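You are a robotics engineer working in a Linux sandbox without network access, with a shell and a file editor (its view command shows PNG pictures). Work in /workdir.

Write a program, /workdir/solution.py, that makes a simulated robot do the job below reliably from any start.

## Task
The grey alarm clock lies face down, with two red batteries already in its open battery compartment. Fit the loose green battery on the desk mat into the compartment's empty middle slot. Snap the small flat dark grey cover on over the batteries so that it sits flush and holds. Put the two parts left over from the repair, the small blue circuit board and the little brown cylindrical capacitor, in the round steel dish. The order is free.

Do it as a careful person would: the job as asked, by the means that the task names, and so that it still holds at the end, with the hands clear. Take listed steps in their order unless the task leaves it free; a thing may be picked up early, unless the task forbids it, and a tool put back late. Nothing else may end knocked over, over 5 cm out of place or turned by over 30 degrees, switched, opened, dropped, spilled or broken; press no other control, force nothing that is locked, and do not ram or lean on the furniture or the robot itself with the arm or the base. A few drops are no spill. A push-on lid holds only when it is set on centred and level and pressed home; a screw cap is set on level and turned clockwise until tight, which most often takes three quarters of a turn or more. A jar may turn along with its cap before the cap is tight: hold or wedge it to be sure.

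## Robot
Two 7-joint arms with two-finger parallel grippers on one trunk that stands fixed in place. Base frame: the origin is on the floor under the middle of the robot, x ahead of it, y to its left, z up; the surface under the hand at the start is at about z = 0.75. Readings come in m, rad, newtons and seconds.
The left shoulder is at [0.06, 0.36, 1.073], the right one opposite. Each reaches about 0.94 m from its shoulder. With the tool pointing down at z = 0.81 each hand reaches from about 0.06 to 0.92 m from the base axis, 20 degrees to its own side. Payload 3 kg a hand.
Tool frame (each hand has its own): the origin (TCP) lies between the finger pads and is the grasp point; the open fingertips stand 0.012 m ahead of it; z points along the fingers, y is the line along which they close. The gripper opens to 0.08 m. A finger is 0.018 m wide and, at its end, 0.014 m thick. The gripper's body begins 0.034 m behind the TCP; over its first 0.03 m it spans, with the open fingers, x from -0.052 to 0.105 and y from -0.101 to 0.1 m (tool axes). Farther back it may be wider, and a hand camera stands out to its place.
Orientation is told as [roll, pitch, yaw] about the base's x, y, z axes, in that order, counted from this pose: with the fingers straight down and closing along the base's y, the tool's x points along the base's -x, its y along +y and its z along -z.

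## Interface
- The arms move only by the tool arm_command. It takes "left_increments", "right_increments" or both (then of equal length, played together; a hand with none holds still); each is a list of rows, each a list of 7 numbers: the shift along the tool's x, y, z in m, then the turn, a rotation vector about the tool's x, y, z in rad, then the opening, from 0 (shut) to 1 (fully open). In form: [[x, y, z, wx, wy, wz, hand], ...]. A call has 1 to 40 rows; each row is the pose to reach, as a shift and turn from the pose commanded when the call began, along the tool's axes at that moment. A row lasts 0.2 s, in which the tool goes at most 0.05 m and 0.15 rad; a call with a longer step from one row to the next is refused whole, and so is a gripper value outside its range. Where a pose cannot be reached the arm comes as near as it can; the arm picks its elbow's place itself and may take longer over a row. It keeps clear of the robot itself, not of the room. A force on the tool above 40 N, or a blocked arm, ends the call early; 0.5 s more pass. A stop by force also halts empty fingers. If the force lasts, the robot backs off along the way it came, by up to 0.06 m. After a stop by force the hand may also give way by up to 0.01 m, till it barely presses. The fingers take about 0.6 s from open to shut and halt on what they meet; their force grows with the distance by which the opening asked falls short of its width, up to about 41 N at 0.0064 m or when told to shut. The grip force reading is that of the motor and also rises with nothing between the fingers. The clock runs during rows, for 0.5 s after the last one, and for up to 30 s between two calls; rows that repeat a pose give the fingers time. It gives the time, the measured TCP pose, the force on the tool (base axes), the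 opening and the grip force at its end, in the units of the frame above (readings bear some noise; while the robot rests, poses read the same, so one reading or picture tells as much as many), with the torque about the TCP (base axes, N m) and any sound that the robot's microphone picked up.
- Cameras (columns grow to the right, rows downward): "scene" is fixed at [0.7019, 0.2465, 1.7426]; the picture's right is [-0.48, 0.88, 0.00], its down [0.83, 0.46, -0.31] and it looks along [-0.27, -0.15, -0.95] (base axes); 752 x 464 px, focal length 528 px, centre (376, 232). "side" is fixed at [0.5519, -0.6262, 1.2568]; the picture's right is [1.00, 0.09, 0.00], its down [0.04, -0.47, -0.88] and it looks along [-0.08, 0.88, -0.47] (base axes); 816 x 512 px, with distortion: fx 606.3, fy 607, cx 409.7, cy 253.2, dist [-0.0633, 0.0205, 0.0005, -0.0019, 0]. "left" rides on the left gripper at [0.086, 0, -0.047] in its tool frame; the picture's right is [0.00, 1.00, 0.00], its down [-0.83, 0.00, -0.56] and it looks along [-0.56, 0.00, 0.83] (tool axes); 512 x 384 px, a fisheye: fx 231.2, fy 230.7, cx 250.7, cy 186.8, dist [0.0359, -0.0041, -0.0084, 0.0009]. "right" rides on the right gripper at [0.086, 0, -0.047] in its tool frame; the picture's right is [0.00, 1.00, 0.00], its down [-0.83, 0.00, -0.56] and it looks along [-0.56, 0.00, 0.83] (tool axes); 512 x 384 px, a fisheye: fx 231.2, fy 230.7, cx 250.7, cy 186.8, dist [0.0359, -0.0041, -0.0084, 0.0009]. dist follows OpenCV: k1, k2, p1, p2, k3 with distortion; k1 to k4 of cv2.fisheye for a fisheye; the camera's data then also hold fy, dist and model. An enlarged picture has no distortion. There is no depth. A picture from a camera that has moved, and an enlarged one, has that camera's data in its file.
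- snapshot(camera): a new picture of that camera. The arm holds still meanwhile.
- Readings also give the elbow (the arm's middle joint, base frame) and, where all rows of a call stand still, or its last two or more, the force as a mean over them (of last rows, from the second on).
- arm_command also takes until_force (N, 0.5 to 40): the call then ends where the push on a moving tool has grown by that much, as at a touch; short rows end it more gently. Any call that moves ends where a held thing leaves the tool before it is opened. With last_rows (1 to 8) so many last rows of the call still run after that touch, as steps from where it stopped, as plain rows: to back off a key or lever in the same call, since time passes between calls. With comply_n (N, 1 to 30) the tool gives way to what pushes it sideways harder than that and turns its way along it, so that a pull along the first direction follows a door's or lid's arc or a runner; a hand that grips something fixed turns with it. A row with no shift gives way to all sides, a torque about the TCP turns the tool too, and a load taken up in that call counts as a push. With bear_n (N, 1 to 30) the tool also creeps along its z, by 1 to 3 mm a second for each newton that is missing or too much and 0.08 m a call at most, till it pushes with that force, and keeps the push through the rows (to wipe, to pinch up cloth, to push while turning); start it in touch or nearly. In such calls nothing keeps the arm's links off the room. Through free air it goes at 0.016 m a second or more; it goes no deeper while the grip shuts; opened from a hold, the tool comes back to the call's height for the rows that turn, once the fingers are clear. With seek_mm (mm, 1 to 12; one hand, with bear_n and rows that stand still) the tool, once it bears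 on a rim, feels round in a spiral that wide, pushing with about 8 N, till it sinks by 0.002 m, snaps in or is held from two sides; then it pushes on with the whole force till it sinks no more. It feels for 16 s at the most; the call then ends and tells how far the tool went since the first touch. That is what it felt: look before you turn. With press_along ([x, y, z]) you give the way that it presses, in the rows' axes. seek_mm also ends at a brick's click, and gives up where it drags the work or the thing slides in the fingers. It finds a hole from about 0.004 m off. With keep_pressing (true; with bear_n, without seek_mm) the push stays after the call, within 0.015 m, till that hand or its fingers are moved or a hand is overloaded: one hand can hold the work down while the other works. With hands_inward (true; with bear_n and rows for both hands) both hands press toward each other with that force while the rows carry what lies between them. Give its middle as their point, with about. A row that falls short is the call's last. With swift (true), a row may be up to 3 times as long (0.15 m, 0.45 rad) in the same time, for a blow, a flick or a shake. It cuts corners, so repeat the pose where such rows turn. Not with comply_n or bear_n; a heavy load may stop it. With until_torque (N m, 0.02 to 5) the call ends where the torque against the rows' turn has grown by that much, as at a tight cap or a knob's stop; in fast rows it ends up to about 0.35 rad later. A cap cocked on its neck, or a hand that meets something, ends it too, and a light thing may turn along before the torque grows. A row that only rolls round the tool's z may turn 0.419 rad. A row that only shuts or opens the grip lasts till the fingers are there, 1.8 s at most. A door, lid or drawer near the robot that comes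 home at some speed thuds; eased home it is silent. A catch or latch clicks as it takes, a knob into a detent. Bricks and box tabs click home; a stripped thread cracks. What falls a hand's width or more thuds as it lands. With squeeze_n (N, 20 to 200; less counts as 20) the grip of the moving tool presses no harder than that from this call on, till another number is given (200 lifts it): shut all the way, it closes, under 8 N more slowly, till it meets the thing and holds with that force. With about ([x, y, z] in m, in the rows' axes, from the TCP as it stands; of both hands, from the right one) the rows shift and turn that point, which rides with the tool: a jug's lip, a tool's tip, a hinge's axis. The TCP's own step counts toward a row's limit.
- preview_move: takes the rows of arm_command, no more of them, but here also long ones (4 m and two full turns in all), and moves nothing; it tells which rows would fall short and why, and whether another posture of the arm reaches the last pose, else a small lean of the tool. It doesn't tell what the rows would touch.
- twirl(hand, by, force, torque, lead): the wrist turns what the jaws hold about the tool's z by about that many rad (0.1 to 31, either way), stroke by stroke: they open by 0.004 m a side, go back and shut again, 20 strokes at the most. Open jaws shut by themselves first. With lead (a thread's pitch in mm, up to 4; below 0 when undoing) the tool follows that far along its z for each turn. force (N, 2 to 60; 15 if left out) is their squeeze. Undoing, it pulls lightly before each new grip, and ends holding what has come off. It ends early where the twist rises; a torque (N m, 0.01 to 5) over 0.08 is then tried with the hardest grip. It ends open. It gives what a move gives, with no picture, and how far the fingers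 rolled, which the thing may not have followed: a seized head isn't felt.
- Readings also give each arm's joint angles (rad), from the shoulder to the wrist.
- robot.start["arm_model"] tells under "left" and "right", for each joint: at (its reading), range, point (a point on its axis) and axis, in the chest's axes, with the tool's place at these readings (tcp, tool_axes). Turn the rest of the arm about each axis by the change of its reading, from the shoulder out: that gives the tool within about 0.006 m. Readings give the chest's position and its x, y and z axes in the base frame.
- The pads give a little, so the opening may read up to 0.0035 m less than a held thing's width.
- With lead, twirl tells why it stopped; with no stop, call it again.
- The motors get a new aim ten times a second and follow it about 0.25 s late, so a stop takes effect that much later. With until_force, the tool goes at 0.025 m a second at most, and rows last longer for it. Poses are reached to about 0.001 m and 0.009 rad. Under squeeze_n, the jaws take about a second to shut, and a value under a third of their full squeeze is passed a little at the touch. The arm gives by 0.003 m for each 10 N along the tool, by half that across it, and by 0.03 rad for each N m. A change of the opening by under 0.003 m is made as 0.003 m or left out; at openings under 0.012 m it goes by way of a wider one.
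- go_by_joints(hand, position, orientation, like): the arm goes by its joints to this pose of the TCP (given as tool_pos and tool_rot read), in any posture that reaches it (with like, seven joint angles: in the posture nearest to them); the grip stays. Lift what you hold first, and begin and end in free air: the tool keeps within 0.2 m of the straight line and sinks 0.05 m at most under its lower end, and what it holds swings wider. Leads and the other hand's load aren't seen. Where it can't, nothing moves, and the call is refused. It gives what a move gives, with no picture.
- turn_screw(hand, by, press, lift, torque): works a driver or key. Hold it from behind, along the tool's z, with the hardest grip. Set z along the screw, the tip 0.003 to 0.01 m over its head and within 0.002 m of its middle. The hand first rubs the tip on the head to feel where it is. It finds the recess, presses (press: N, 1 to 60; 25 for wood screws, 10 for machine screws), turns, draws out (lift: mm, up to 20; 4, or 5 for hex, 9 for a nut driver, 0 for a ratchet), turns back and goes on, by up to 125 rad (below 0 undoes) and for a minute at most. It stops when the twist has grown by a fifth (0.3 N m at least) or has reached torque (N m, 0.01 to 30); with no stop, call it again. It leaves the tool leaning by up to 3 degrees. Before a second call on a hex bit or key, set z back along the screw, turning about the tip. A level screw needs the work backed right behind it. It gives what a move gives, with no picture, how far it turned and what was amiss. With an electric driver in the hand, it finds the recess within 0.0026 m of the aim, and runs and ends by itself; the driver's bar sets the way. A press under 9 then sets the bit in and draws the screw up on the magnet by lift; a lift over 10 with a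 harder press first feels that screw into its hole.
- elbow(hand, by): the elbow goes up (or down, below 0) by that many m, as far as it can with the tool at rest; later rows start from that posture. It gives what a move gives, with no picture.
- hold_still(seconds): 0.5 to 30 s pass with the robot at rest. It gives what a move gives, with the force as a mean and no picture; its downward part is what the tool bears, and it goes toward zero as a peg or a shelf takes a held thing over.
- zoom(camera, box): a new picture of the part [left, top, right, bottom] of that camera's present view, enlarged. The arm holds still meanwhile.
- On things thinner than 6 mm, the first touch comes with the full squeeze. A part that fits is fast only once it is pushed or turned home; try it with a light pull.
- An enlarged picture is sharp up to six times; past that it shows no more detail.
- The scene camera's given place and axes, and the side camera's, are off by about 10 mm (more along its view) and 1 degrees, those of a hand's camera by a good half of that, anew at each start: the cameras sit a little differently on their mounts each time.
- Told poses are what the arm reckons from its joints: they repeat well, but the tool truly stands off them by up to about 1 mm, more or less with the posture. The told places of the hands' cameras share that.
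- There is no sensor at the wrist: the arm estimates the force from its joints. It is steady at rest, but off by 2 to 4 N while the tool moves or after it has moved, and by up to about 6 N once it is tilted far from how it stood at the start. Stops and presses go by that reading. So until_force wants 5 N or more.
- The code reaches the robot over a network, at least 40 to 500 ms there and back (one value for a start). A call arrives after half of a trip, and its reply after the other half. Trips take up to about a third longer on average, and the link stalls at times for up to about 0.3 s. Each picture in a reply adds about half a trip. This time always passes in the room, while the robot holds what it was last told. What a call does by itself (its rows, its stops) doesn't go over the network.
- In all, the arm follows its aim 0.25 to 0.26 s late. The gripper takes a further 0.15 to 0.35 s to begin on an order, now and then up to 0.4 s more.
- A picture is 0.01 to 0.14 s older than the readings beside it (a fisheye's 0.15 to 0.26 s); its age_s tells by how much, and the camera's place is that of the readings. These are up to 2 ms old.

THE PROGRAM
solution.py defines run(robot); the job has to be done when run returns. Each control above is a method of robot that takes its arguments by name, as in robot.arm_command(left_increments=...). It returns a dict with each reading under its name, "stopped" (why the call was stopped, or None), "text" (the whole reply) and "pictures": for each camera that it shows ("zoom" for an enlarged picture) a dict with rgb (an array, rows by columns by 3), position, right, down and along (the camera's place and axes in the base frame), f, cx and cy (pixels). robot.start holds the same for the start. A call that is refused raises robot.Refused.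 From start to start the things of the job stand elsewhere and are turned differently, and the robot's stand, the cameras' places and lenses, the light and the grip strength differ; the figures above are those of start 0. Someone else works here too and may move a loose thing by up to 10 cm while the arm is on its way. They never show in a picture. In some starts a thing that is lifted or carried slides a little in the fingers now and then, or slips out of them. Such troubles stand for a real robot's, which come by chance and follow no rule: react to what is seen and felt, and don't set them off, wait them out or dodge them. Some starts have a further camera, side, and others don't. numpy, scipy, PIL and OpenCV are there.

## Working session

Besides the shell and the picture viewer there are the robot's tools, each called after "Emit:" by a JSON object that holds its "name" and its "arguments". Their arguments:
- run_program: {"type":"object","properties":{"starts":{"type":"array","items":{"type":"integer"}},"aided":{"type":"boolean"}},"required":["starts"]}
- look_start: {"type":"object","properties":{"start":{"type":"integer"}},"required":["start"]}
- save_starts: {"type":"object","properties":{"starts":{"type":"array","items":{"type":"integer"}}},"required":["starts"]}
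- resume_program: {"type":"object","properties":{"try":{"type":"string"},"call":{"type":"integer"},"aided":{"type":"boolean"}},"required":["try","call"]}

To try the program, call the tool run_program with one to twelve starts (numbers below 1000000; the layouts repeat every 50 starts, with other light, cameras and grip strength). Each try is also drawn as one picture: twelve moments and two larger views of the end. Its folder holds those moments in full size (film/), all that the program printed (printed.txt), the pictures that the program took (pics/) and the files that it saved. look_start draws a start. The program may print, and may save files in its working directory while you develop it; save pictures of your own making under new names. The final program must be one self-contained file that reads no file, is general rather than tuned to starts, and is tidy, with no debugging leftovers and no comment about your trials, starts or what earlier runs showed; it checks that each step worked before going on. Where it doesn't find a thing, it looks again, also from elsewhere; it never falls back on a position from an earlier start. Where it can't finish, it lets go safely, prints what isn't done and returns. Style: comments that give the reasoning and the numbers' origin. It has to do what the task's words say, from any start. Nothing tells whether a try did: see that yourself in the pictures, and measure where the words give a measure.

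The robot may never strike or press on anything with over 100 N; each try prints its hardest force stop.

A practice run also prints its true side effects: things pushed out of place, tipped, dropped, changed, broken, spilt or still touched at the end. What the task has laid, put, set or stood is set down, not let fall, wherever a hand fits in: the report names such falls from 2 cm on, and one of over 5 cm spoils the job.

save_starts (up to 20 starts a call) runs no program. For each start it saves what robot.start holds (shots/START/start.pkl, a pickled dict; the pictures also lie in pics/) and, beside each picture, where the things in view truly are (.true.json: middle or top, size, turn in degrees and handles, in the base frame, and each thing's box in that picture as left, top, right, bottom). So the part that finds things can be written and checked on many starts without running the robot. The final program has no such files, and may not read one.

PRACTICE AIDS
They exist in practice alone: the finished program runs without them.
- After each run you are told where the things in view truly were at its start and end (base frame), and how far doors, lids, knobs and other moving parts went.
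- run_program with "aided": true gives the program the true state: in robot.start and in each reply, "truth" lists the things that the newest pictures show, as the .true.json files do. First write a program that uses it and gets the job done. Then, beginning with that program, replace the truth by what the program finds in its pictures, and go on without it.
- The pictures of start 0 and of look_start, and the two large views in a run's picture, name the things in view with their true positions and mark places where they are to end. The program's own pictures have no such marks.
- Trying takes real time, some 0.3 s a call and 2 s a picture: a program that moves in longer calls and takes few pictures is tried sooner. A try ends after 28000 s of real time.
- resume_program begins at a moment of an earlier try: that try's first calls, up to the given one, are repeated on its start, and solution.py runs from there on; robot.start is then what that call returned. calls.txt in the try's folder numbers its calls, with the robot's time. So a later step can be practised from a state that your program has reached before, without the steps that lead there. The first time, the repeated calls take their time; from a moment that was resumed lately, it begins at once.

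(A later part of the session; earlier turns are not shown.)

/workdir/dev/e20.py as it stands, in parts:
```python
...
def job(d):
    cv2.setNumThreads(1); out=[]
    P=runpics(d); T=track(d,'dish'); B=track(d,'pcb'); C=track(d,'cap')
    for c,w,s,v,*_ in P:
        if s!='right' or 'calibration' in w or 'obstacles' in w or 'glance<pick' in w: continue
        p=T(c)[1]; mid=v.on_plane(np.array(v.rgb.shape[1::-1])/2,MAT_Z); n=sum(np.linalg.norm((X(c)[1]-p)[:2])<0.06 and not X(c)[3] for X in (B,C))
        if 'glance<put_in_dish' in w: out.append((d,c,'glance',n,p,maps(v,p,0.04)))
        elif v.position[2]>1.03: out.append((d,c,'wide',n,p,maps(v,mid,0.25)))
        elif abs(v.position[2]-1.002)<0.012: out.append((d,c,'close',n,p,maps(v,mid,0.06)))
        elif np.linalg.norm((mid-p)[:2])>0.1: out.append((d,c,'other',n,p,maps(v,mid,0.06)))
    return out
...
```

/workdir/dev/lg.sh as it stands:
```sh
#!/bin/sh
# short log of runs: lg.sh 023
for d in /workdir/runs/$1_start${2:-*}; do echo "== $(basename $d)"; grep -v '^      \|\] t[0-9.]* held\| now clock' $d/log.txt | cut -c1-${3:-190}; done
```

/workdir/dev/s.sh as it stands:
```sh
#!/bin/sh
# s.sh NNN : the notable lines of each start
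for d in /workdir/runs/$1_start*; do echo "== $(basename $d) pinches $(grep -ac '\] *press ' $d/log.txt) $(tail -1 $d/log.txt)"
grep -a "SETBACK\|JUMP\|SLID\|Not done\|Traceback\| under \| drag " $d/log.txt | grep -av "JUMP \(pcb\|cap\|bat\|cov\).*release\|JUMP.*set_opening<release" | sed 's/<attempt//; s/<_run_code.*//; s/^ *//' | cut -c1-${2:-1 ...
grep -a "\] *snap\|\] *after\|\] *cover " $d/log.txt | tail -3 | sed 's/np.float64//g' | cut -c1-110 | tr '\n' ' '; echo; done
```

```bash
cd /workdir; dev/s.sh 042 130 | cut -c1-170;  grep -a "^ *\[\(2[6-9]\|3[0-9]\|4[0-6]\)\]" runs/042_start2030/log.txt | sed 's/ J \[.*//; s/<put_in_dish//; s/<attempt//' | cut -c1-200
```

```text
== 042_start2029 pinches 2 calls 235 pics 56 t 357.3 cpu 17
[133] t193.1 SLID bat [ 11.3  -0.2   9.1   0.5  27.  -23.3   9.2] [0.604, 0.226, 0.794] [0.78, 0.809] lay_battery<fit_battery
[219]    snap snap 23 [ 0.6  0.6 16.1] 0.7952 0.7938 [221]    after 0.7938 [225]    cover [-0.2 -0.2] 0.4 0.7934 0.82 
== 042_start2030 pinches 2 calls 327 pics 98 t 480.8 cpu 20
[39] t50.8 JUMP pcb [0.678, -0.103, 0.771] 105.0 0 [0.767, 0.775] from [0.489, -0.152, 0.808] settle<carry<put_in_dish
[39] SETBACK Set stopped in row 12 (right hand): the held thing left the tool; the commanded pose is now th
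[83] t119.4 JUMP pcb [0.674, -0.104, 0.853] 106.0 11 [0.846, 0.86] from [0.674, -0.103, 0.798] rise<look<close_look<locate<put_in_
[84] t124.0 JUMP pcb [0.701, -0.055, 0.887] -110.0 16 [0.876, 0.898] from [0.674, -0.104, 0.853] look<close_look<locate<put_in_dis
[85] t125.7 JUMP pcb [0.732, -0.027, 0.895] -74.0 18 [0.883, 0.907] from [0.701, -0.055, 0.887] look<close_look<locate<put_in_dish
[87] t130.1 JUMP pcb [0.718, -0.163, 0.92] 156.0 18 [0.908, 0.932] from [0.732, -0.027, 0.895] look<close_look<locate<put_in_dish
[89] t132.2 JUMP pcb [0.564, -0.165, 1.051] -172.0 18 [1.039, 1.062] from [0.718, -0.163, 0.92] look<survey<fetch_battery
[91] t133.9 JUMP pcb [0.68, -0.14, 1.05] 159.0 19 [1.038, 1.062] from [0.564, -0.165, 1.051] look<survey<fetch_battery
[93] t137.4 JUMP pcb [0.363, -0.514, 1.066] -172.0 11 [1.06, 1.073] from [0.68, -0.14, 1.05] park
[134] t198.2 SLID bat [12.6  0.   7.7 -0.3  1.   0.   9. ] [0.598, 0.175, 0.809] [0.804, 0.814] settle<carry<approach_slot<lay_bat
[136] t199.5 SLID bat [12.1  0.6  9.5  0.2  3.  -0.3  9. ] [0.602, 0.224, 0.808] [0.802, 0.814] settle<carry<lay_battery<fit_batte
[243] t363.6 JUMP pcb [0.718, -0.164, 0.919] 156.0 19 [0.907, 0.931] from [0.363, -0.514, 1.066] look<close_look<locate<put_in_dis
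[245] t368.2 JUMP pcb [0.693, -0.03, 0.895] -67.0 19 [0.884, 0.907] from [0.718, -0.164, 0.919] look<close_look<locate<put_in_dish
[247] t369.9 JUMP pcb [0.704, -0.069, 0.907] -67.0 11 [0.9, 0.914] from [0.693, -0.03, 0.895] look<close_look<locate<put_in_dish
[249] t371.3 JUMP pcb [0.693, -0.031, 0.971] -66.0 18 [0.96, 0.983] from [0.704, -0.069, 0.907] look<leads<locate<put_in_dish
[251] t375.1 JUMP pcb [0.564, -0.163, 1.05] -172.0 18 [1.038, 1.061] from [0.693, -0.031, 0.971] look<survey<leads<locate<put_in_d
[253] t376.8 JUMP pcb [0.68, -0.141, 1.049] 159.0 19 [1.037, 1.061] from [0.564, -0.163, 1.05] look<survey<leads<locate<put_in_dis
[255] t378.8 JUMP pcb [0.576, -0.272, 1.052] 130.0 18 [1.04, 1.064] from [0.68, -0.141, 1.049] look<survey<leads<locate<put_in_dis
[257] t380.6 JUMP pcb [0.717, -0.222, 1.051] 131.0 18 [1.039, 1.062] from [0.576, -0.272, 1.052] look<survey<leads<locate<put_in_d
[259] t385.2 JUMP pcb [0.474, -0.003, 1.05] -91.0 18 [1.039, 1.062] from [0.717, -0.222, 1.051] look<survey<leads<locate<put_in_di
[261] t386.9 JUMP pcb [0.615, 0.047, 1.051] -92.0 18 [1.039, 1.063] from [0.474, -0.003, 1.05] look<survey<leads<locate<put_in_dis
[262] SETBACK Set the circuit board is nowhere to be seen
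[263] t390.9 JUMP pcb [0.718, -0.163, 0.92] 156.0 19 [0.908, 0.932] from [0.615, 0.047, 1.051] look<close_look<locate<put_in_dish
[265] t395.4 JUMP pcb [0.693, -0.03, 0.896] -66.0 18 [0.884, 0.907] from [0.718, -0.163, 0.92] look<close_look<locate<put_in_dish
[267] t396.9 JUMP pcb [0.702, -0.069, 0.907] -67.0 10 [0.9, 0.915] from [0.693, -0.03, 0.896] look<close_look<locate<put_in_dish
[269] t398.4 JUMP pcb [0.693, -0.031, 0.971] -67.0 18 [0.959, 0.983] from [0.702, -0.069, 0.907] look<leads<locate<put_in_dish
[271] t402.1 JUMP pcb [0.565, -0.164, 1.051] -172.0 18 [1.039, 1.062] from [0.693, -0.031, 0.971] look<survey<leads<locate<put_in_
[273] t403.8 JUMP pcb [0.679, -0.14, 1.05] 159.0 19 [1.038, 1.062] from [0.565, -0.164, 1.051] look<survey<leads<locate<put_in_dis
[275] t405.9 JUMP pcb [0.577, -0.273, 1.051] 131.0 18 [1.039, 1.062] from [0.679, -0.14, 1.05] look<survey<leads<locate<put_in_dis
[277] t407.6 JUMP pcb [0.717, -0.222, 1.051] 131.0 18 [1.039, 1.062] from [0.577, -0.273, 1.051] look<survey<leads<locate<put_in_d
[279] t412.2 JUMP pcb [0.474, -0.003, 1.052] -92.0 18 [1.04, 1.064] from [0.717, -0.222, 1.051] look<survey<leads<locate<put_in_di
[281] t414.0 JUMP pcb [0.615, 0.047, 1.05] -92.0 18 [1.039, 1.062] from [0.474, -0.003, 1.052] look<survey<leads<locate<put_in_dis
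[282] SETBACK Set the circuit board is nowhere to be seen
[283] t417.8 JUMP pcb [0.718, -0.163, 0.92] 156.0 19 [0.908, 0.932] from [0.615, 0.047, 1.05] look<close_look<locate<put_in_dish
[285] t422.3 JUMP pcb [0.693, -0.031, 0.896] -66.0 18 [0.884, 0.908] from [0.718, -0.163, 0.92] look<close_look<locate<put_in_dish
[287] t423.8 JUMP pcb [0.704, -0.068, 0.908] -67.0 10 [0.9, 0.915] from [0.693, -0.031, 0.896] look<close_look<locate<put_in_dish
[289] t425.4 JUMP pcb [0.693, -0.032, 0.97] -67.0 18 [0.959, 0.982] from [0.704, -0.068, 0.908] look<leads<locate<put_in_dish
[291] t429.1 JUMP pcb [0.565, -0.163, 1.05] -172.0 18 [1.039, 1.062] from [0.693, -0.032, 0.97] look<survey<leads<locate<put_in_di
[293] t430.9 JUMP pcb [0.68, -0.142, 1.049] 159.0 19 [1.037, 1.061] from [0.565, -0.163, 1.05] look<survey<leads<locate<put_in_dis
[295] t432.9 JUMP pcb [0.576, -0.273, 1.051] 130.0 18 [1.04, 1.063] from [0.68, -0.142, 1.049] look<survey<leads<locate<put_in_dis
[297] t434.5 JUMP pcb [0.717, -0.222, 1.05] 131.0 18 [1.038, 1.061] from [0.576, -0.273, 1.051] look<survey<leads<locate<put_in_di
[299] t439.1 JUMP pcb [0.475, -0.003, 1.05] -92.0 19 [1.038, 1.062] from [0.717, -0.222, 1.05] look<survey<leads<locate<put_in_dis
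[301] t440.8 JUMP pcb [0.614, 0.048, 1.05] -92.0 18 [1.039, 1.062] from [0.475, -0.003, 1.05] look<survey<leads<locate<put_in_dish
[302] SETBACK Set the circuit board is nowhere to be seen
[303] t444.8 JUMP pcb [0.719, -0.163, 0.919] 156.0 18 [0.907, 0.931] from [0.614, 0.048, 1.05] look<close_look<locate<put_in_dish
[305] t449.3 JUMP pcb [0.692, -0.029, 0.895] -66.0 18 [0.883, 0.906] from [0.719, -0.163, 0.919] look<close_look<locate<put_in_dis
[307] t450.9 JUMP pcb [0.704, -0.068, 0.908] -67.0 10 [0.901, 0.915] from [0.692, -0.029, 0.895] look<close_look<locate<put_in_dis
[309] t452.4 JUMP pcb [0.693, -0.031, 0.97] -66.0 18 [0.959, 0.982] from [0.704, -0.068, 0.908] look<leads<locate<put_in_dish
[311] t456.1 JUMP pcb [0.564, -0.163, 1.051] -172.0 18 [1.04, 1.063] from [0.693, -0.031, 0.97] look<survey<leads<locate<put_in_di
[313] t457.8 JUMP pcb [0.68, -0.141, 1.05] 159.0 18 [1.038, 1.061] from [0.564, -0.163, 1.051] look<survey<leads<locate<put_in_dis
[315] t459.9 JUMP pcb [0.576, -0.272, 1.05] 130.0 18 [1.038, 1.061] from [0.68, -0.141, 1.05] look<survey<leads<locate<put_in_dish
[317] t461.8 JUMP pcb [0.717, -0.222, 1.051] 131.0 18 [1.039, 1.063] from [0.576, -0.272, 1.05] look<survey<leads<locate<put_in_di
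[319] t466.5 JUMP pcb [0.475, -0.003, 1.051] -92.0 18 [1.039, 1.062] from [0.717, -0.222, 1.051] look<survey<leads<locate<put_in_d
[321] t468.2 JUMP pcb [0.615, 0.048, 1.05] -92.0 18 [1.038, 1.062] from [0.475, -0.003, 1.051] look<survey<leads<locate<put_in_dis
[322] SETBACK Set the circuit board is nowhere to be seen
[323] t472.2 JUMP pcb [0.718, -0.163, 0.92] 156.0 18 [0.909, 0.932] from [0.615, 0.048, 1.05] look<close_look<locate<put_in_dish
[325] t476.3 JUMP pcb [0.736, -0.027, 0.895] -77.0 18 [0.883, 0.907] from [0.718, -0.163, 0.92] look<close_look<locate<put_in_dish
[327] t480.8 JUMP pcb [0.362, -0.514, 1.066] -172.0 10 [1.059, 1.073] from [0.736, -0.027, 0.895] park
[327] Not done: the circuit board (the circuit board is nowhere to be seen).
[235]    snap  44 [ 0.7 -1.4  7. ] 0.796 0.7947 [237]    after 0.7949 [241]    cover [ 0.6 -4.7] -0.5 0.7934 0.81 
== 042_start2031 pinches 2 calls 271 pics 61 t 439.9 cpu 22
[253]    snap  44 [-3.1 -0.6  7.7] 0.7951 0.7939 [255]    after 0.794 [261]    cover [  1.1 -13.4] 4.0 0.7944 0.84 
== 042_start2032 pinches 2 calls 238 pics 56 t 373.7 cpu 16
[222]    snap snap 32 [-5.7  1.7 26.7] 0.7951 0.7937 [224]    after 0.7943 [228]    cover [ 0.5 -2.3] 0.2 0.7944 0.82 
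== 042_start2033 pinches 2 calls 242 pics 56 t 401.6 cpu 17
[41] t61.6 SLID pcb [-1.   1.1  8.2 -0.   0.   0.1 31.1] [0.7, -0.094, 0.808] [0.804, 0.811] settle<carry<put_in_dish
[73] t113.5 SLID cap [-10.3   0.2   8.1  -0.1   0.    0.   11.5] [0.658, -0.108, 0.773] [0.767, 0.779] touch<put_in_dish
[128] t205.0 SLID bat [-10.   -0.3   7.5  -0.6   1.    0.    9.2] [0.611, 0.348, 0.809] [0.804, 0.814] settle<carry<approach_slot<
[226]    snap snap 32 [-4.9  1.6 26.1] 0.7955 0.7938 [228]    after 0.7942 [232]    cover [ 0.5 -2.1] -0.3 0.7951 0.81 
== 042_start2034 pinches 2 calls 285 pics 66 t 440.4 cpu 17
[33] SETBACK Set the circuit board is no longer where it was
[174] SETBACK Set the battery does not lie in the slot
[269]    snap snap 23 [-6.2  2.8 17.2] 0.7954 0.7939 [271]    after 0.7942 [275]    cover [-0.4 -1.8] 0.1 0.7934 0.83 
== 042_start2035 pinches 2 calls 240 pics 56 t 384.7 cpu 17
[224]    snap snap 32 [-4.8  0.8 22.2] 0.7953 0.7937 [226]    after 0.7941 [230]    cover [ 0.6 -1.4] -0.2 0.7935 0.83 
== 042_start2036 pinches 2 calls 273 pics 72 t 470.0 cpu 20
[30] t45.6 JUMP pcb [0.577, -0.233, 0.757] -58.0 0 [0.753, 0.761] from [0.55, -0.23, 0.757] settle<pick<put_in_dish
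[31] t46.6 JUMP pcb [0.608, -0.237, 0.757] -62.0 0 [0.753, 0.761] from [0.577, -0.233, 0.757] settle<pick<put_in_dish
[32] SETBACK Set the circuit board is no longer where it was
[169] t275.0 SLID bat [-10.9   0.6   7.3   0.1  23.   23.2   9.4] [0.602, 0.168, 0.812] [0.799, 0.825] settle<lay_battery<fit_batt
[257]    snap snap 20 [-4.   2.5 16.9] 0.7954 0.794 [259]    after 0.7942 [263]    cover [-0.4 -0.7] 0.1 0.7934 0.81 
== 042_start2037 pinches 2 calls 266 pics 63 t 475.2 cpu 27
[6] t8.5 JUMP dish [0.668, -0.082, 0.774] -116.0 0 [0.753, 0.795] from [0.668, -0.142, 0.774] look<calibration_views<prepare
[8] t10.1 JUMP dish [0.668, -0.058, 0.774] -117.0 0 [0.753, 0.795] from [0.668, -0.082, 0.774] rise<look<calibration_views<prepare
[70] t119.0 SLID cap [-8.6 -0.2  8.4 -0.1  0.  -0.1 11.1] [0.632, -0.069, 0.808] [0.802, 0.814] settle<carry<put_in_dish
[136] t231.2 SLID bat [ 10.2   0.3   9.1   0.4  26.  -23.1   9.2] [0.601, 0.216, 0.795] [0.781, 0.81] lay_battery<fit_battery
[206] t355.8 JUMP cov [0.609, 0.256, 0.794] -94.0 0 [0.792, 0.796] from [0.61, 0.29, 0.806] settle<carry<lay_cover<fit_cover
[206] SETBACK Set stopped in row 3 (left hand): the held thing left the tool; the commanded pose is now the 
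[250]    snap snap 32 [-6.6  3.2 26.2] 0.795 0.7935 [252]    after 0.7938 [256]    cover [-1.7 -1.1] -0.2 0.7924 0.84 
== 042_start2038 pinches 2 calls 238 pics 56 t 459.9 cpu 17
[222]    snap snap 26 [-2.7  1.8 19.4] 0.7948 0.7935 [224]    after 0.7936 [228]    cover [-0.7  0.2] -0.3 0.7934 0.81 
      [26] mv look<obstacles<pick right [0.5551, -0.1367, 0.9075] [ 0.1 16.5 13.8] w 0.08 gf 0.0 F [0.5, -1.0, -0.5] 
      [27] pic 11 picture<look<obstacles<pick [ 0.489 -0.153  0.978]
      [28] mv obstacles<pick right [0.5422, -0.0865, 0.9074] [ 0.  15.7 14.2] w 0.08 gf 0.1 F [0.1, -0.5, -1.1] 
      [29] pic 12 picture<obstacles<pick [ 0.475 -0.104  0.978]
[29]    grasp circuit board [ 0.4899 -0.1522  0.755 ] turn 0 open 0.038 True room 0.1 floor 0.753
      [30] mv pick right [0.4897, -0.1531, 0.8659] [ 0.1  0.1 13.7] w 0.0378 gf 0.2 F [0.8, -0.2, -0.7] 
      [31] mv settle<pick right [0.4911, -0.1517, 0.8154] [-0.3 -0.1 13.8] w 0.0378 gf 0.1 F [0.9, -0.2, 0.9] 
      [32] mv settle<pick right [0.4897, -0.1524, 0.8164] [ 0.   0.2 13.8] w 0.0378 gf 0.1 F [0.7, 0.0, -0.3] 
      [33] pic 13 picture<glance<pick [ 0.407 -0.173  0.865]
[33]    glance circuit board (array([3.3, 1.2, 0. ]), np.float64(0.1), 0.96)
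      [34] mv touch<pick right [0.4895, -0.1528, 0.7771] [ 0.   0.2 13.8] w 0.0378 gf 0.0 F [1.0, -0.4, 0.4] 
      [35] mv touch<pick right [0.49, -0.1524, 0.7656] [ 0.   0.2 13.8] w 0.0378 gf 0.0 F [1.1, 0.0, -0.2] stop
[35]    touch 0.7536
      [36] mv pick right [0.49, -0.1524, 0.7656] [ 0.   0.2 13.8] w 0.0378 gf 0.1 F [1.1, 0.0, -0.2] 
      [37] mv pick right [0.4889, -0.1521, 0.7655] [ 0.   0.2 13.8] w 0.0312 gf 16.9 F [1.3, -0.5, -0.4] 
    [37] t46.7 held pcb [-0.1  0.1  8.5  0.2  0.   0.2 31.2] [0.489, -0.152, 0.757] [0.753, 0.761] pick
      [38] mv rise<pick right [0.4891, -0.1521, 0.8168] [ 0.   0.  13.8] w 0.0312 gf 16.6 F [0.8, 0.0, -0.4] 
    [38] t47.9 held pcb [ 0.1  0.1  8.8  0.2  0.   0.  31.2] [0.489, -0.152, 0.808] [0.804, 0.812] rise<pick
      [39] mv settle<carry right [0.6984, -0.0981, 0.817] [ -0.3   0.2 -82.5] w 0.0273 gf 0.1 F [0.7, -0.3, -0.1] stop
    [39] t50.8 JUMP pcb [0.678, -0.103, 0.771] 105.0 0 [0.767, 0.775] from [0.489, -0.152, 0.808] settle<carry
    [39] ODD settle<carry ['stopped in row 12 (right hand): the held thing left the tool; the commanded pose is now the measured one']
[39] SETBACK Set stopped in row 12 (right hand): the held thing left the tool; the commanded pose is now th
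      [40] mv settle<carry<set_down<let_go right [0.4881, -0.1519, 0.8176] [ 0.  -0.3 13.9] w 0.0 gf 4.7 F [2.7, -0.5, -1.0] 
      [41] mv settle<carry<set_down<let_go right [0.4897, -0.1522, 0.816] [-0.1  0.4 13.8] w 0.0 gf 4.7 F [0.3, 0.1, 0.3] 
      [42] mv touch<set_down<let_go right [0.4891, -0.1522, 0.7777] [-0.1  0.4 13.8] w 0.0 gf 4.4 F [0.5, 0.4, -0.5] 
      [43] mv touch<set_down<let_go right [0.4895, -0.1519, 0.7654] [-0.1  0.4 13.8] w 0.0 gf 5.0 F [0.5, -0.6, -0.2] stop
      [44] mv rise<let_go right [0.4887, -0.1532, 0.8645] [ 0.   0.3 13.7] w 0.0 gf 5.2 F [2.1, -0.7, -1.2] 
      [45] mv look<close_look<locate right [0.7382, -0.1353, 0.9327] [  0.   16.2 -32.2] w 0.0 gf 4.2 F [-0.8, -1.2, -0.8] 
      [46] pic 14 picture<look<close_look<locate [ 0.68  -0.099  1.004]
```

```bash
cd /workdir; ls; wc -l src/*; cat dev/mk.sh; cat dev/l.sh; cat dev/s.sh
```

```text
dev
pics
runs
shots
solution.py
src
start0
tmp
  371 src/core.py
    8 src/head.py
  640 src/job.py
  269 src/see.py
 1288 total
#!/bin/sh
# mk.sh [dev] [extra file]
cd /workdir
if [ "$1" = dev ]; then cat src/head.py src/core.py src/see.py src/job.py $2 dev/logwrap.py > solution.py
else cat src/head.py src/core.py src/see.py src/job.py | grep -v '#dbg$' > solution.py; fi
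python3 -c "import solution" && rm -rf __pycache__
#!/bin/sh
/workdir/dev/lg.sh $1 "$2" 300 | sed 's/np.float64//g; s/array//g; s/<attempt//; s/<_run_code.*//' | grep -av "mount\| fit " | cut -c1-${3:-150}
#!/bin/sh
# s.sh NNN : the notable lines of each start
for d in /workdir/runs/$1_start*; do echo "== $(basename $d) pinches $(grep -ac '\] *press ' $d/log.txt) $(tail -1 $d/log.txt)"
grep -a "SETBACK\|JUMP\|SLID\|Not done\|Traceback\| under \| drag " $d/log.txt | grep -av "JUMP \(pcb\|cap\|bat\|cov\).*release\|JUMP.*set_opening<release" | sed 's/<attempt//; s/<_run_code.*//; s/^ *//' | cut -c1-${2:-150}
grep -a "\] *snap\|\] *after\|\] *cover " $d/log.txt | tail -3 | sed 's/np.float64//g' | cut -c1-110 | tr '\n' ' '; echo; done
```

```bash
cd /workdir; cat src/head.py src/core.py
```

```text
"""Finish the repair of an alarm clock: leftover parts into the dish, the battery in, the cover on.

The right hand puts the circuit board and the capacitor in the dish; the left one fits the battery and the
cover. Everything is found in pictures from the hands' cameras, whose mounts are first measured on the mat's
print, and heights are confirmed by touch. Each step ends with a check and is begun afresh if that fails.

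Lengths are in metres, forces in newtons, and places in the robot's base frame.
"""
from collections import namedtuple
from contextlib import suppress
from itertools import combinations, product

import cv2
import numpy as np
from scipy.optimize import least_squares
from scipy.spatial.transform import Rotation

# ------------------------------------------------------------------------------------------------------------ Geometry

rad = np.radians
UP = np.array([0.0, 0.0, 1.0])

# The robot, from its data sheet and the joints in its arm model.
TIP = 0.012                # the fingertips stand this far ahead of the TCP
WRIST = 0.207              # and the wrist this far behind it
WRIST_REACH = 0.76         # from the shoulder, a little short of the stretched arm
TURN = rad(150)            # the wrist's range to either side, less a margin
STIFFNESS = 2200           # N/m with which the arm bears down when sent below a surface
FULL_OPENING = 0.08
SHOULDER = {"left": np.array([0.06, 0.36, 1.073]), "right": np.array([0.06, -0.36, 1.073])}
PARK = {"left": (0.45, 0.48, 1.05), "right": (0.36, -0.48, 1.08)}    # high, and out of the other arm's way

# Heights: the mat lies 3 mm thick on the desk; nothing on it is taller than 43 mm, the jug beside it 133 mm.
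MAT_Z = 0.753
CARRY_Z = MAT_Z + 0.051 + TIP    # low, so that what slips out has not far to fall
TRAVEL_Z = MAT_Z + 0.112         # the gripper's body, 34 mm above the TCP, clears the jug


def heading(angle):
    """Level unit vector at this angle from the base's x."""
    return np.array([np.cos(angle), np.sin(angle), 0.0])


def level_axes(yaw):
    """Rows: along the heading yaw, and a quarter turn anticlockwise from it."""
    return np.array([heading(yaw), heading(yaw + np.pi / 2)])


def wrap(angle, about=0.0, period=2 * np.pi):
    """The angle that is equal modulo period and lies nearest to about."""
    return about + (angle - about + period / 2) % period - period / 2


def at_height(point, z):
    return np.array([point[0], point[1], z])


def apart(one, other):
    """The level distance between two points."""
    return np.linalg.norm((one - other)[:2])


def tool_axes(yaw, pitch=0.0, roll=0.0):
    """The tool's axes as columns; with all angles zero the fingers point straight down."""
    return Rotation.from_euler("xyz", [roll, pitch, yaw]).as_matrix() @ np.diag([-1.0, 1.0, -1.0])


# ------------------------------------------------------------------------------------------------------------ Pictures

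class View:
    """An enlarged (hence undistorted) picture with the pose of its camera."""

    def __init__(self, rgb, position, axes, f, centre):
        self.rgb, self.position, self.axes, self.f, self.centre = rgb, position, axes, f, centre

    @classmethod
    def of(cls, picture):
        axes = np.stack([picture[k] for k in ("right", "down", "along")], axis=1)
        return cls(picture["rgb"], np.array(picture["position"]), Rotation.from_matrix(axes).as_matrix(),
                   picture["f"], np.array([picture["cx"], picture["cy"]]))

    def corrected(self, error):
        """The same picture, its camera shifted by error[:3] and turned by error[3:] in its own axes."""
        turn = Rotation.from_rotvec(error[3:]).as_matrix()
        return View(self.rgb, self.position + self.axes @ error[:3], self.axes @ turn, self.f, self.centre)

    def project(self, points):
        """The pixels at which these points appear."""
        local = (points - self.position) @ self.axes
        return self.centre + self.f * local[..., :2] / np.maximum(local[..., 2:], 1e-6)

    def on_plane(self, pixels, z):
        """Where the rays of these pixels meet the level plane at height z."""
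        flat = (np.asarray(pixels, float) - self.centre) / self.f
        rays = flat @ self.axes[:, :2].T + self.axes[:, 2]
        return self.position + rays * (z - self.position[2]) / rays[..., 2:]


class Plan:
    """A view redrawn to scale as from straight above, true for what lies at the centre's height.

    Columns run along the heading yaw and rows a quarter turn anticlockwise from it, so that angles
    in the plan are angles in the base frame less yaw.
    """

    def __init__(self, view, centre, reach, scale, yaw=0.0):
        self.centre, self.scale, self.yaw = np.array(centre, float), scale, yaw
        size = 2 * round(reach / scale) + 1
        self.middle = (size - 1) / 2
        grid = np.stack(np.meshgrid(np.arange(size), np.arange(size)), axis=-1)
        source = view.project(self.point(grid)).astype(np.float32)
        self.seen = ((source > 1) & (source < np.array(view.rgb.shape[1::-1]) - 2)).all(axis=-1)
        self.rgb = cv2.remap(view.rgb, source[..., 0], source[..., 1], cv2.INTER_LINEAR)

    def point(self, pixels):
        """The points in the base frame that these pixels of the plan stand for."""
        offset = (np.asarray(pixels, float) - self.middle) * self.scale
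        return self.centre + offset @ level_axes(self.yaw)


def colours(rgb):
    """Masks by the ratios of the channels, which shade and exposure leave alone.

    The mat has red/green 0.85 to 1.05 and blue/green 1.0 to 1.25; each limit lies between that and
    the palest look of the thing it is for.
    """
    r, g, b = np.moveaxis(cv2.GaussianBlur(rgb.astype(np.float32), (0, 0), 0.8) + 3, -1, 0)
    return {"green": (g > 1.3 * r) & (g > 1.1 * b),
            "blue": (b > 1.7 * r) & (b > 1.36 * g),
            "pale blue": (b > 1.42 * r) & (b > 1.25 * g),
            "brown": (r > 1.15 * g) & (r > 1.17 * b) & (r < 2.4 * g) & (b < 1.15 * g),
            "red": (r > 1.5 * g) & (r > 1.5 * b) & (r > 40),
            "deep red": (r > 2.4 * g) & (r > 2 * b),
            "gold": (r > 1.12 * b) & (g > 1.1 * b) & (r < 1.4 * g) & (r > 0.92 * g),
            "grey": (np.abs(np.log(r / g)) < 0.2) & (b > 0.85 * g) & (b < 1.4 * g)}


def white_balance(rgb):
    """Gains that take out a camera's colour cast, from the white lines on the dark mat."""
    ground = cv2.medianBlur(rgb, 15)
    lines = (rgb.mean(axis=2) > 1.8 * ground.mean(axis=2) + 10) & (rgb.max(axis=2) < 245) & (ground.max(axis=2) < 100)
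    if lines.sum() < 500:
        return np.ones(3)
    print_white = np.array([0.97, 1.0, 1.06])    # the print is slightly bluish
    return print_white / np.median(rgb[lines] / np.maximum(rgb[lines][:, 1:2], 1), axis=0)


def mat_matches(views, centre):
    """For each two views that share enough of the mat's print: their numbers, and its pixels in both."""
    sift, found = cv2.SIFT_create(1200), []
    for view in views:
        plan = Plan(view, centre, 0.11, 0.0004)
        # Coloured parts are left out: they stand above the mat, and the board is flat enough to pass for it.
        grey = cv2.blur(colours(plan.rgb)["grey"].astype(np.float32), (9, 9)) > 0.5
        inside = cv2.erode((plan.seen & grey).astype(np.uint8), np.ones((21, 21)))
        keys, marks = sift.detectAndCompute(cv2.cvtColor(plan.rgb, cv2.COLOR_RGB2GRAY), inside)
        found.append((plan.point(np.reshape([k.pt for k in keys], (-1, 2))), marks))
    for (i, (spots, marks)), (j, (other_spots, other_marks)) in combinations(enumerate(found), 2):
        if min(len(spots), len(other_spots)) < 12:
            continue
        near = np.linalg.norm(spots[:, None] - other_spots, axis=2) < 0.04    # well over what the mount can cause
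        best = cv2.BFMatcher().knnMatch(marks, other_marks, 2, near.astype(np.uint8))
        good = [m[0] for m in best if len(m) == 2 and m[0].distance < 0.7 * m[1].distance]
        if len(good) < 12:
            continue
        a, b = spots[[m.queryIdx for m in good]], other_spots[[m.trainIdx for m in good]]
        flat = np.flatnonzero(cv2.findHomography(a[:, :2], b[:, :2], cv2.RANSAC, 0.0004)[1])
        if len(flat) >= 12:
            flat = flat[::1 + len(flat) // 60]
            yield i, j, views[i].project(a[flat]), views[j].project(b[flat])


def mount_error(views, centre):
    """How a hand camera truly sits, from views of one patch of the mat; None if they do not agree.

    The told pose is off by several millimetres, more than the slot allows. The mat's print is flat,
    so with the right correction every feature of it falls on the same spot from every view.
    """
    pairs = list(mat_matches(views, centre))
    if len(pairs) < 2 * len(views) - 3:
        return None
    # Unknowns, each in units of its expected size: the mount (6 mm, 0.6 degrees), the mat's height
    # (2 mm), and for each view what the arm's own reckoning is off by (0.3 mm, 1 mrad).
    unit = np.r_[[0.006] * 3, [0.01] * 3, 0.002, ([3e-4] * 3 + [1e-3] * 3) * len(views)]

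    def gaps(unknowns):
        x = np.pad(unknowns, (0, len(unit) - len(unknowns))) * unit
        true = [v.corrected(x[:6]).corrected(e) for v, e in zip(views, x[7:].reshape(-1, 6))]
        return np.concatenate([true[j].project(true[i].on_plane(a, MAT_Z + x[6])) - b for i, j, a, b in pairs]).ravel()

    def misfit(unknowns, damping):
        pixels = gaps(unknowns)    # features are good to half a pixel; damping disarms wrong matches
        return np.r_[pixels / 0.5 / (1 + pixels ** 2) ** damping, unknowns]

    rough = least_squares(misfit, np.zeros(7), args=(0.25,)).x
    fine = least_squares(misfit, np.pad(rough, (0, len(unit) - 7)), args=(0.5,), max_nfev=40).x
    print('   fit', len(pairs), np.round(np.percentile(np.abs(gaps(fine)), [50, 75, 90]), 2), np.round((rough * unit[:7]) * 1000, 1), np.round((fine * unit)[:7] * 1000, 1), np.abs(fine[7:]).max().round(1))  #dbg
    return (fine * unit)[:6] if np.percentile(np.abs(gaps(fine)), 75) < 0.6 else None


# -------------------------------------------------------------------------------------------------------- Moving an arm

class Setback(Exception):
    """A step did not go as it should; it may be tried again."""


class Hand:
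    """One arm: moves given as poses in the base frame, and looks with its camera."""

    def __init__(self, robot, side):
        self.robot, self.side, self.reply = robot, side, robot.start
        self.pose = np.zeros(6)    # as commanded: position, yaw (not wrapped), pitch, roll
        self.pose = self.measured()
        self.opening = self.width
        self.lens = robot.start["pictures"][side]
        camera = View.of(self.lens)
        self.mount = self.axes.T @ (camera.position - self.pos), self.axes.T @ camera.axes
        self.error, self.gains = np.zeros(6), None    # the camera's true mount and its white balance
        self.sounds = ""           # what the microphone has picked up during this hand's moves

    pos = property(lambda self: self.pose[:3].copy())
    yaw = property(lambda self: self.pose[3])
    axes = property(lambda self: tool_axes(*self.pose[3:]))
    width = property(lambda self: self.reply[self.side + "_width"])
    force = property(lambda self: np.array(self.reply[self.side + "_ft_force"]))
    tip_z = property(lambda self: self.measured()[2] - TIP)

    def measured(self):
        """The pose in the latest readings, in the form of the commanded one."""
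        roll, pitch, yaw = self.reply[self.side + "_tool_rot"]
        return np.r_[self.reply[self.side + "_tool_pos"], wrap(yaw, self.yaw), pitch, roll]

    def bearing(self, point):
        """The heading from the shoulder to the point."""
        offset = point - SHOULDER[self.side]
        return np.arctan2(offset[1], offset[0])

    def easy_yaw(self, point):
        """The middle of the wrist's range, which spans 164 degrees to either side of it."""
        return self.bearing(point) + rad(-45 if self.side == "left" else 45)

    def facing(self, point):
        """The middle of the half turn used for looking; turned further, a pitched tool can meet the wrist's limit."""
        return (2 * self.bearing(point) + self.easy_yaw(point)) / 3

    def in_line(self, yaw, point):
        """This yaw or its opposite, whichever is the lesser turn that the wrist allows over the point."""
        return wrap(yaw, np.clip(self.yaw, *(self.easy_yaw(point) + rad([-60, 60]))), np.pi)

    def order(self, control, **arguments):
        """Call one of the robot's controls; a refusal is a setback like any other."""
        try:
            return getattr(self.robot, control)(**arguments)
        except self.robot.Refused as refusal:
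            raise Setback(f"{control} was refused: {refusal}") from None

    def follow(self, goal, opening=None, step=0.04, hold=0, **options):
        """Go from the commanded pose to goal; False if a force or a slip ended the move.

        Seen from above it is the wrist that goes straight, for then all the way lies within the arm's reach.
        """
        def lean(pose):
            return np.r_[WRIST * tool_axes(*pose[3:])[:2, 2], 0, 0, 0, 0]

        if opening is not None:
            self.opening = opening
        way = goal - self.pose    # cut into rows within their limits of 0.05 m and 0.15 rad
        count = int(max(1, np.ceil(np.linalg.norm(way[:3]) / step), np.ceil(np.abs(way[3:]).sum() / 0.14)))
        path = np.linspace(self.pose - lean(self.pose), goal - lean(goal), count + 1)
        poses = [pose + lean(pose) for pose in path[1:]] + [goal] * hold
        for first in range(0, len(poses), 20):    # 20 rows turn by under half a turn
            part, axes = poses[first:first + 20], self.axes
            rows = [np.r_[axes.T @ (p[:3] - self.pos),
                          Rotation.from_matrix(axes.T @ tool_axes(*p[3:])).as_rotvec(),
                          min(1.0, self.opening / FULL_OPENING)].tolist() for p in part]
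            self.reply = self.order("arm_command", **{self.side + "_increments": rows}, **options)
            self.pose = part[-1]
            self.sounds += str(self.reply.get("heard", ""))
            if self.reply["stopped"]:
                self.pose = self.measured()
                return False
        return True

    def move(self, pos, yaw=None, pitch=0.0, roll=0.0, **options):
        """A move through free air. It starts from the measured pose, so errors do not add up."""
        goal = np.r_[pos, self.yaw if yaw is None else yaw, pitch, roll]
        self.pose = self.measured()
        if not self.follow(goal, **options):
            raise Setback(self.reply["stopped"])

    def settle(self, pos, yaw, pitch=0.0, roll=0.0, **options):
        """A move ends up to 1 mm off; going there a second time takes that out."""
        self.move(pos, yaw, pitch, roll, **options)
        self.move(pos, yaw, pitch, roll)
        if np.linalg.norm(self.measured()[:3] - pos) > 0.003:
            raise Setback("a place is out of the arm's reach")

    def rise(self, z, **options):
        """Straight up till the TCP is at z, unless it is higher already."""
        pose = self.measured()
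        if pose[2] < z - 0.002:
            self.move(at_height(pose, z), *pose[3:], **options)

    def park(self):
        """Clear the desk for the other hand."""
        if apart(self.pos, PARK[self.side]) > 0.01:
            self.rise(TRAVEL_Z)
            self.move(np.array(PARK[self.side]), 0.0)

    def untwist(self):
        """At a joint's limit the arm may roll its upper arm or forearm over, and then lacks reach; undo that."""
        first, now = (np.array(reply[self.side + "_joint angles"]) for reply in (self.robot.start, self.reply))
        if np.abs(now - first)[[2, 4]].max() > rad(75):
            self.park()
            self.reply = self.order("go_by_joints", hand=self.side, position=list(PARK[self.side]),
                                    orientation=[0, 0, 0], like=first.tolist())
            self.pose = np.r_[PARK[self.side], 0, 0, 0]

    def set_opening(self, opening):
        """Five rows, a second, cover the gripper's delay and its travel."""
        self.follow(self.pose, opening, hold=4)

    def touch(self, z, beyond=0.007):
        """Go down till the tool bears on something, which is expected with the TCP at z.

        Rows of 2 mm keep the push under about 10 N. A stop well above z may be the drift of the force
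        reading, so it counts only when it comes again at the same height.
        """
        goal, earlier = np.r_[at_height(self.pos, z - beyond), self.pose[3:]], np.inf
        while not self.follow(goal, step=0.002, until_force=5):
            if self.pos[2] < z + 0.002 or earlier - self.pos[2] < 0.001:
                break
            earlier = self.pos[2]
        return self.measured()[2]

    def picture(self, point, radius):
        """An enlarged picture of all within radius of the point; the fisheye draws angles as distances."""
        pose = self.measured()
        axes = tool_axes(*pose[3:])
        camera = View(None, pose[:3] + axes @ self.mount[0], axes @ self.mount[1], 0, 0).corrected(self.error)
        local = (point - camera.position) @ camera.axes
        off_axis = np.hypot(*local[:2])
        middle = (np.array([self.lens["cx"], self.lens["cy"]])
                  + self.lens["f"] * np.arctan2(off_axis, local[2]) * local[:2] / max(off_axis, 1e-9))
        size = np.array(self.lens["rgb"].shape[1::-1])
        half = min(self.lens["f"] * np.arctan2(radius, np.linalg.norm(local)), size.min() / 2 - 2)
        middle = np.clip(middle, half + 1, size - half - 1)
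        reply = self.order("zoom", camera=self.side, box=np.r_[middle - half, middle + half].tolist())
        view = View.of(reply["pictures"]["zoom"]).corrected(self.error)
        if self.gains is None:
            self.gains = white_balance(view.rgb)
        view.rgb = np.clip(np.rint(view.rgb * self.gains), 0, 255).astype(np.uint8)
        return view

    def look(self, point, distance, radius, yaw, pitch=rad(16)):
        """Bring the camera over the point, as near to this yaw as the arm allows, and take a picture.

        The point lies 18 degrees off the lens's axis, on the side away from the fingers, which leaves
        them out of the picture; a pitch of 16 degrees then looks straight down on it.
        """
        sight = self.mount[0] + distance * self.mount[1] @ [0, -np.sin(rad(18)), np.cos(rad(18))]

        def strain(turn):
            wrist = point - tool_axes(turn, pitch) @ (sight + WRIST * UP)
            return max(0.0, np.linalg.norm(wrist - SHOULDER[self.side]) - WRIST_REACH), abs(turn - yaw)

        yaw = np.clip(yaw, *(self.facing(point) + rad([-90, 90])))
        yaw = min([yaw, *(self.easy_yaw(point) + np.linspace(-TURN, TURN, 31))], key=strain)
        pos = point - tool_axes(yaw, pitch) @ sight
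        self.rise(min(pos[2], TRAVEL_Z))
        self.move(pos, yaw, pitch, hold=1)
        return self.picture(point, radius)

    def calibration_views(self, spot):
        """Six views of a spot: half a turn in all shows the sideways error, tilts and distances the rest."""
        stations = ((-90, 16, 0.15, (0.02, 0)), (-45, -12, 0.17, (0, 0)), (0, 16, 0.15, (-0.02, 0.02)),
                    (0, 30, 0.27, (0, 0)), (45, -12, 0.17, (0, 0)), (90, 16, 0.15, (0, -0.02)))
        return [self.look(spot + [*shift, 0], distance, 0.085, self.facing(spot) + rad(turn), rad(pitch))
                for turn, pitch, distance, shift in stations]
```

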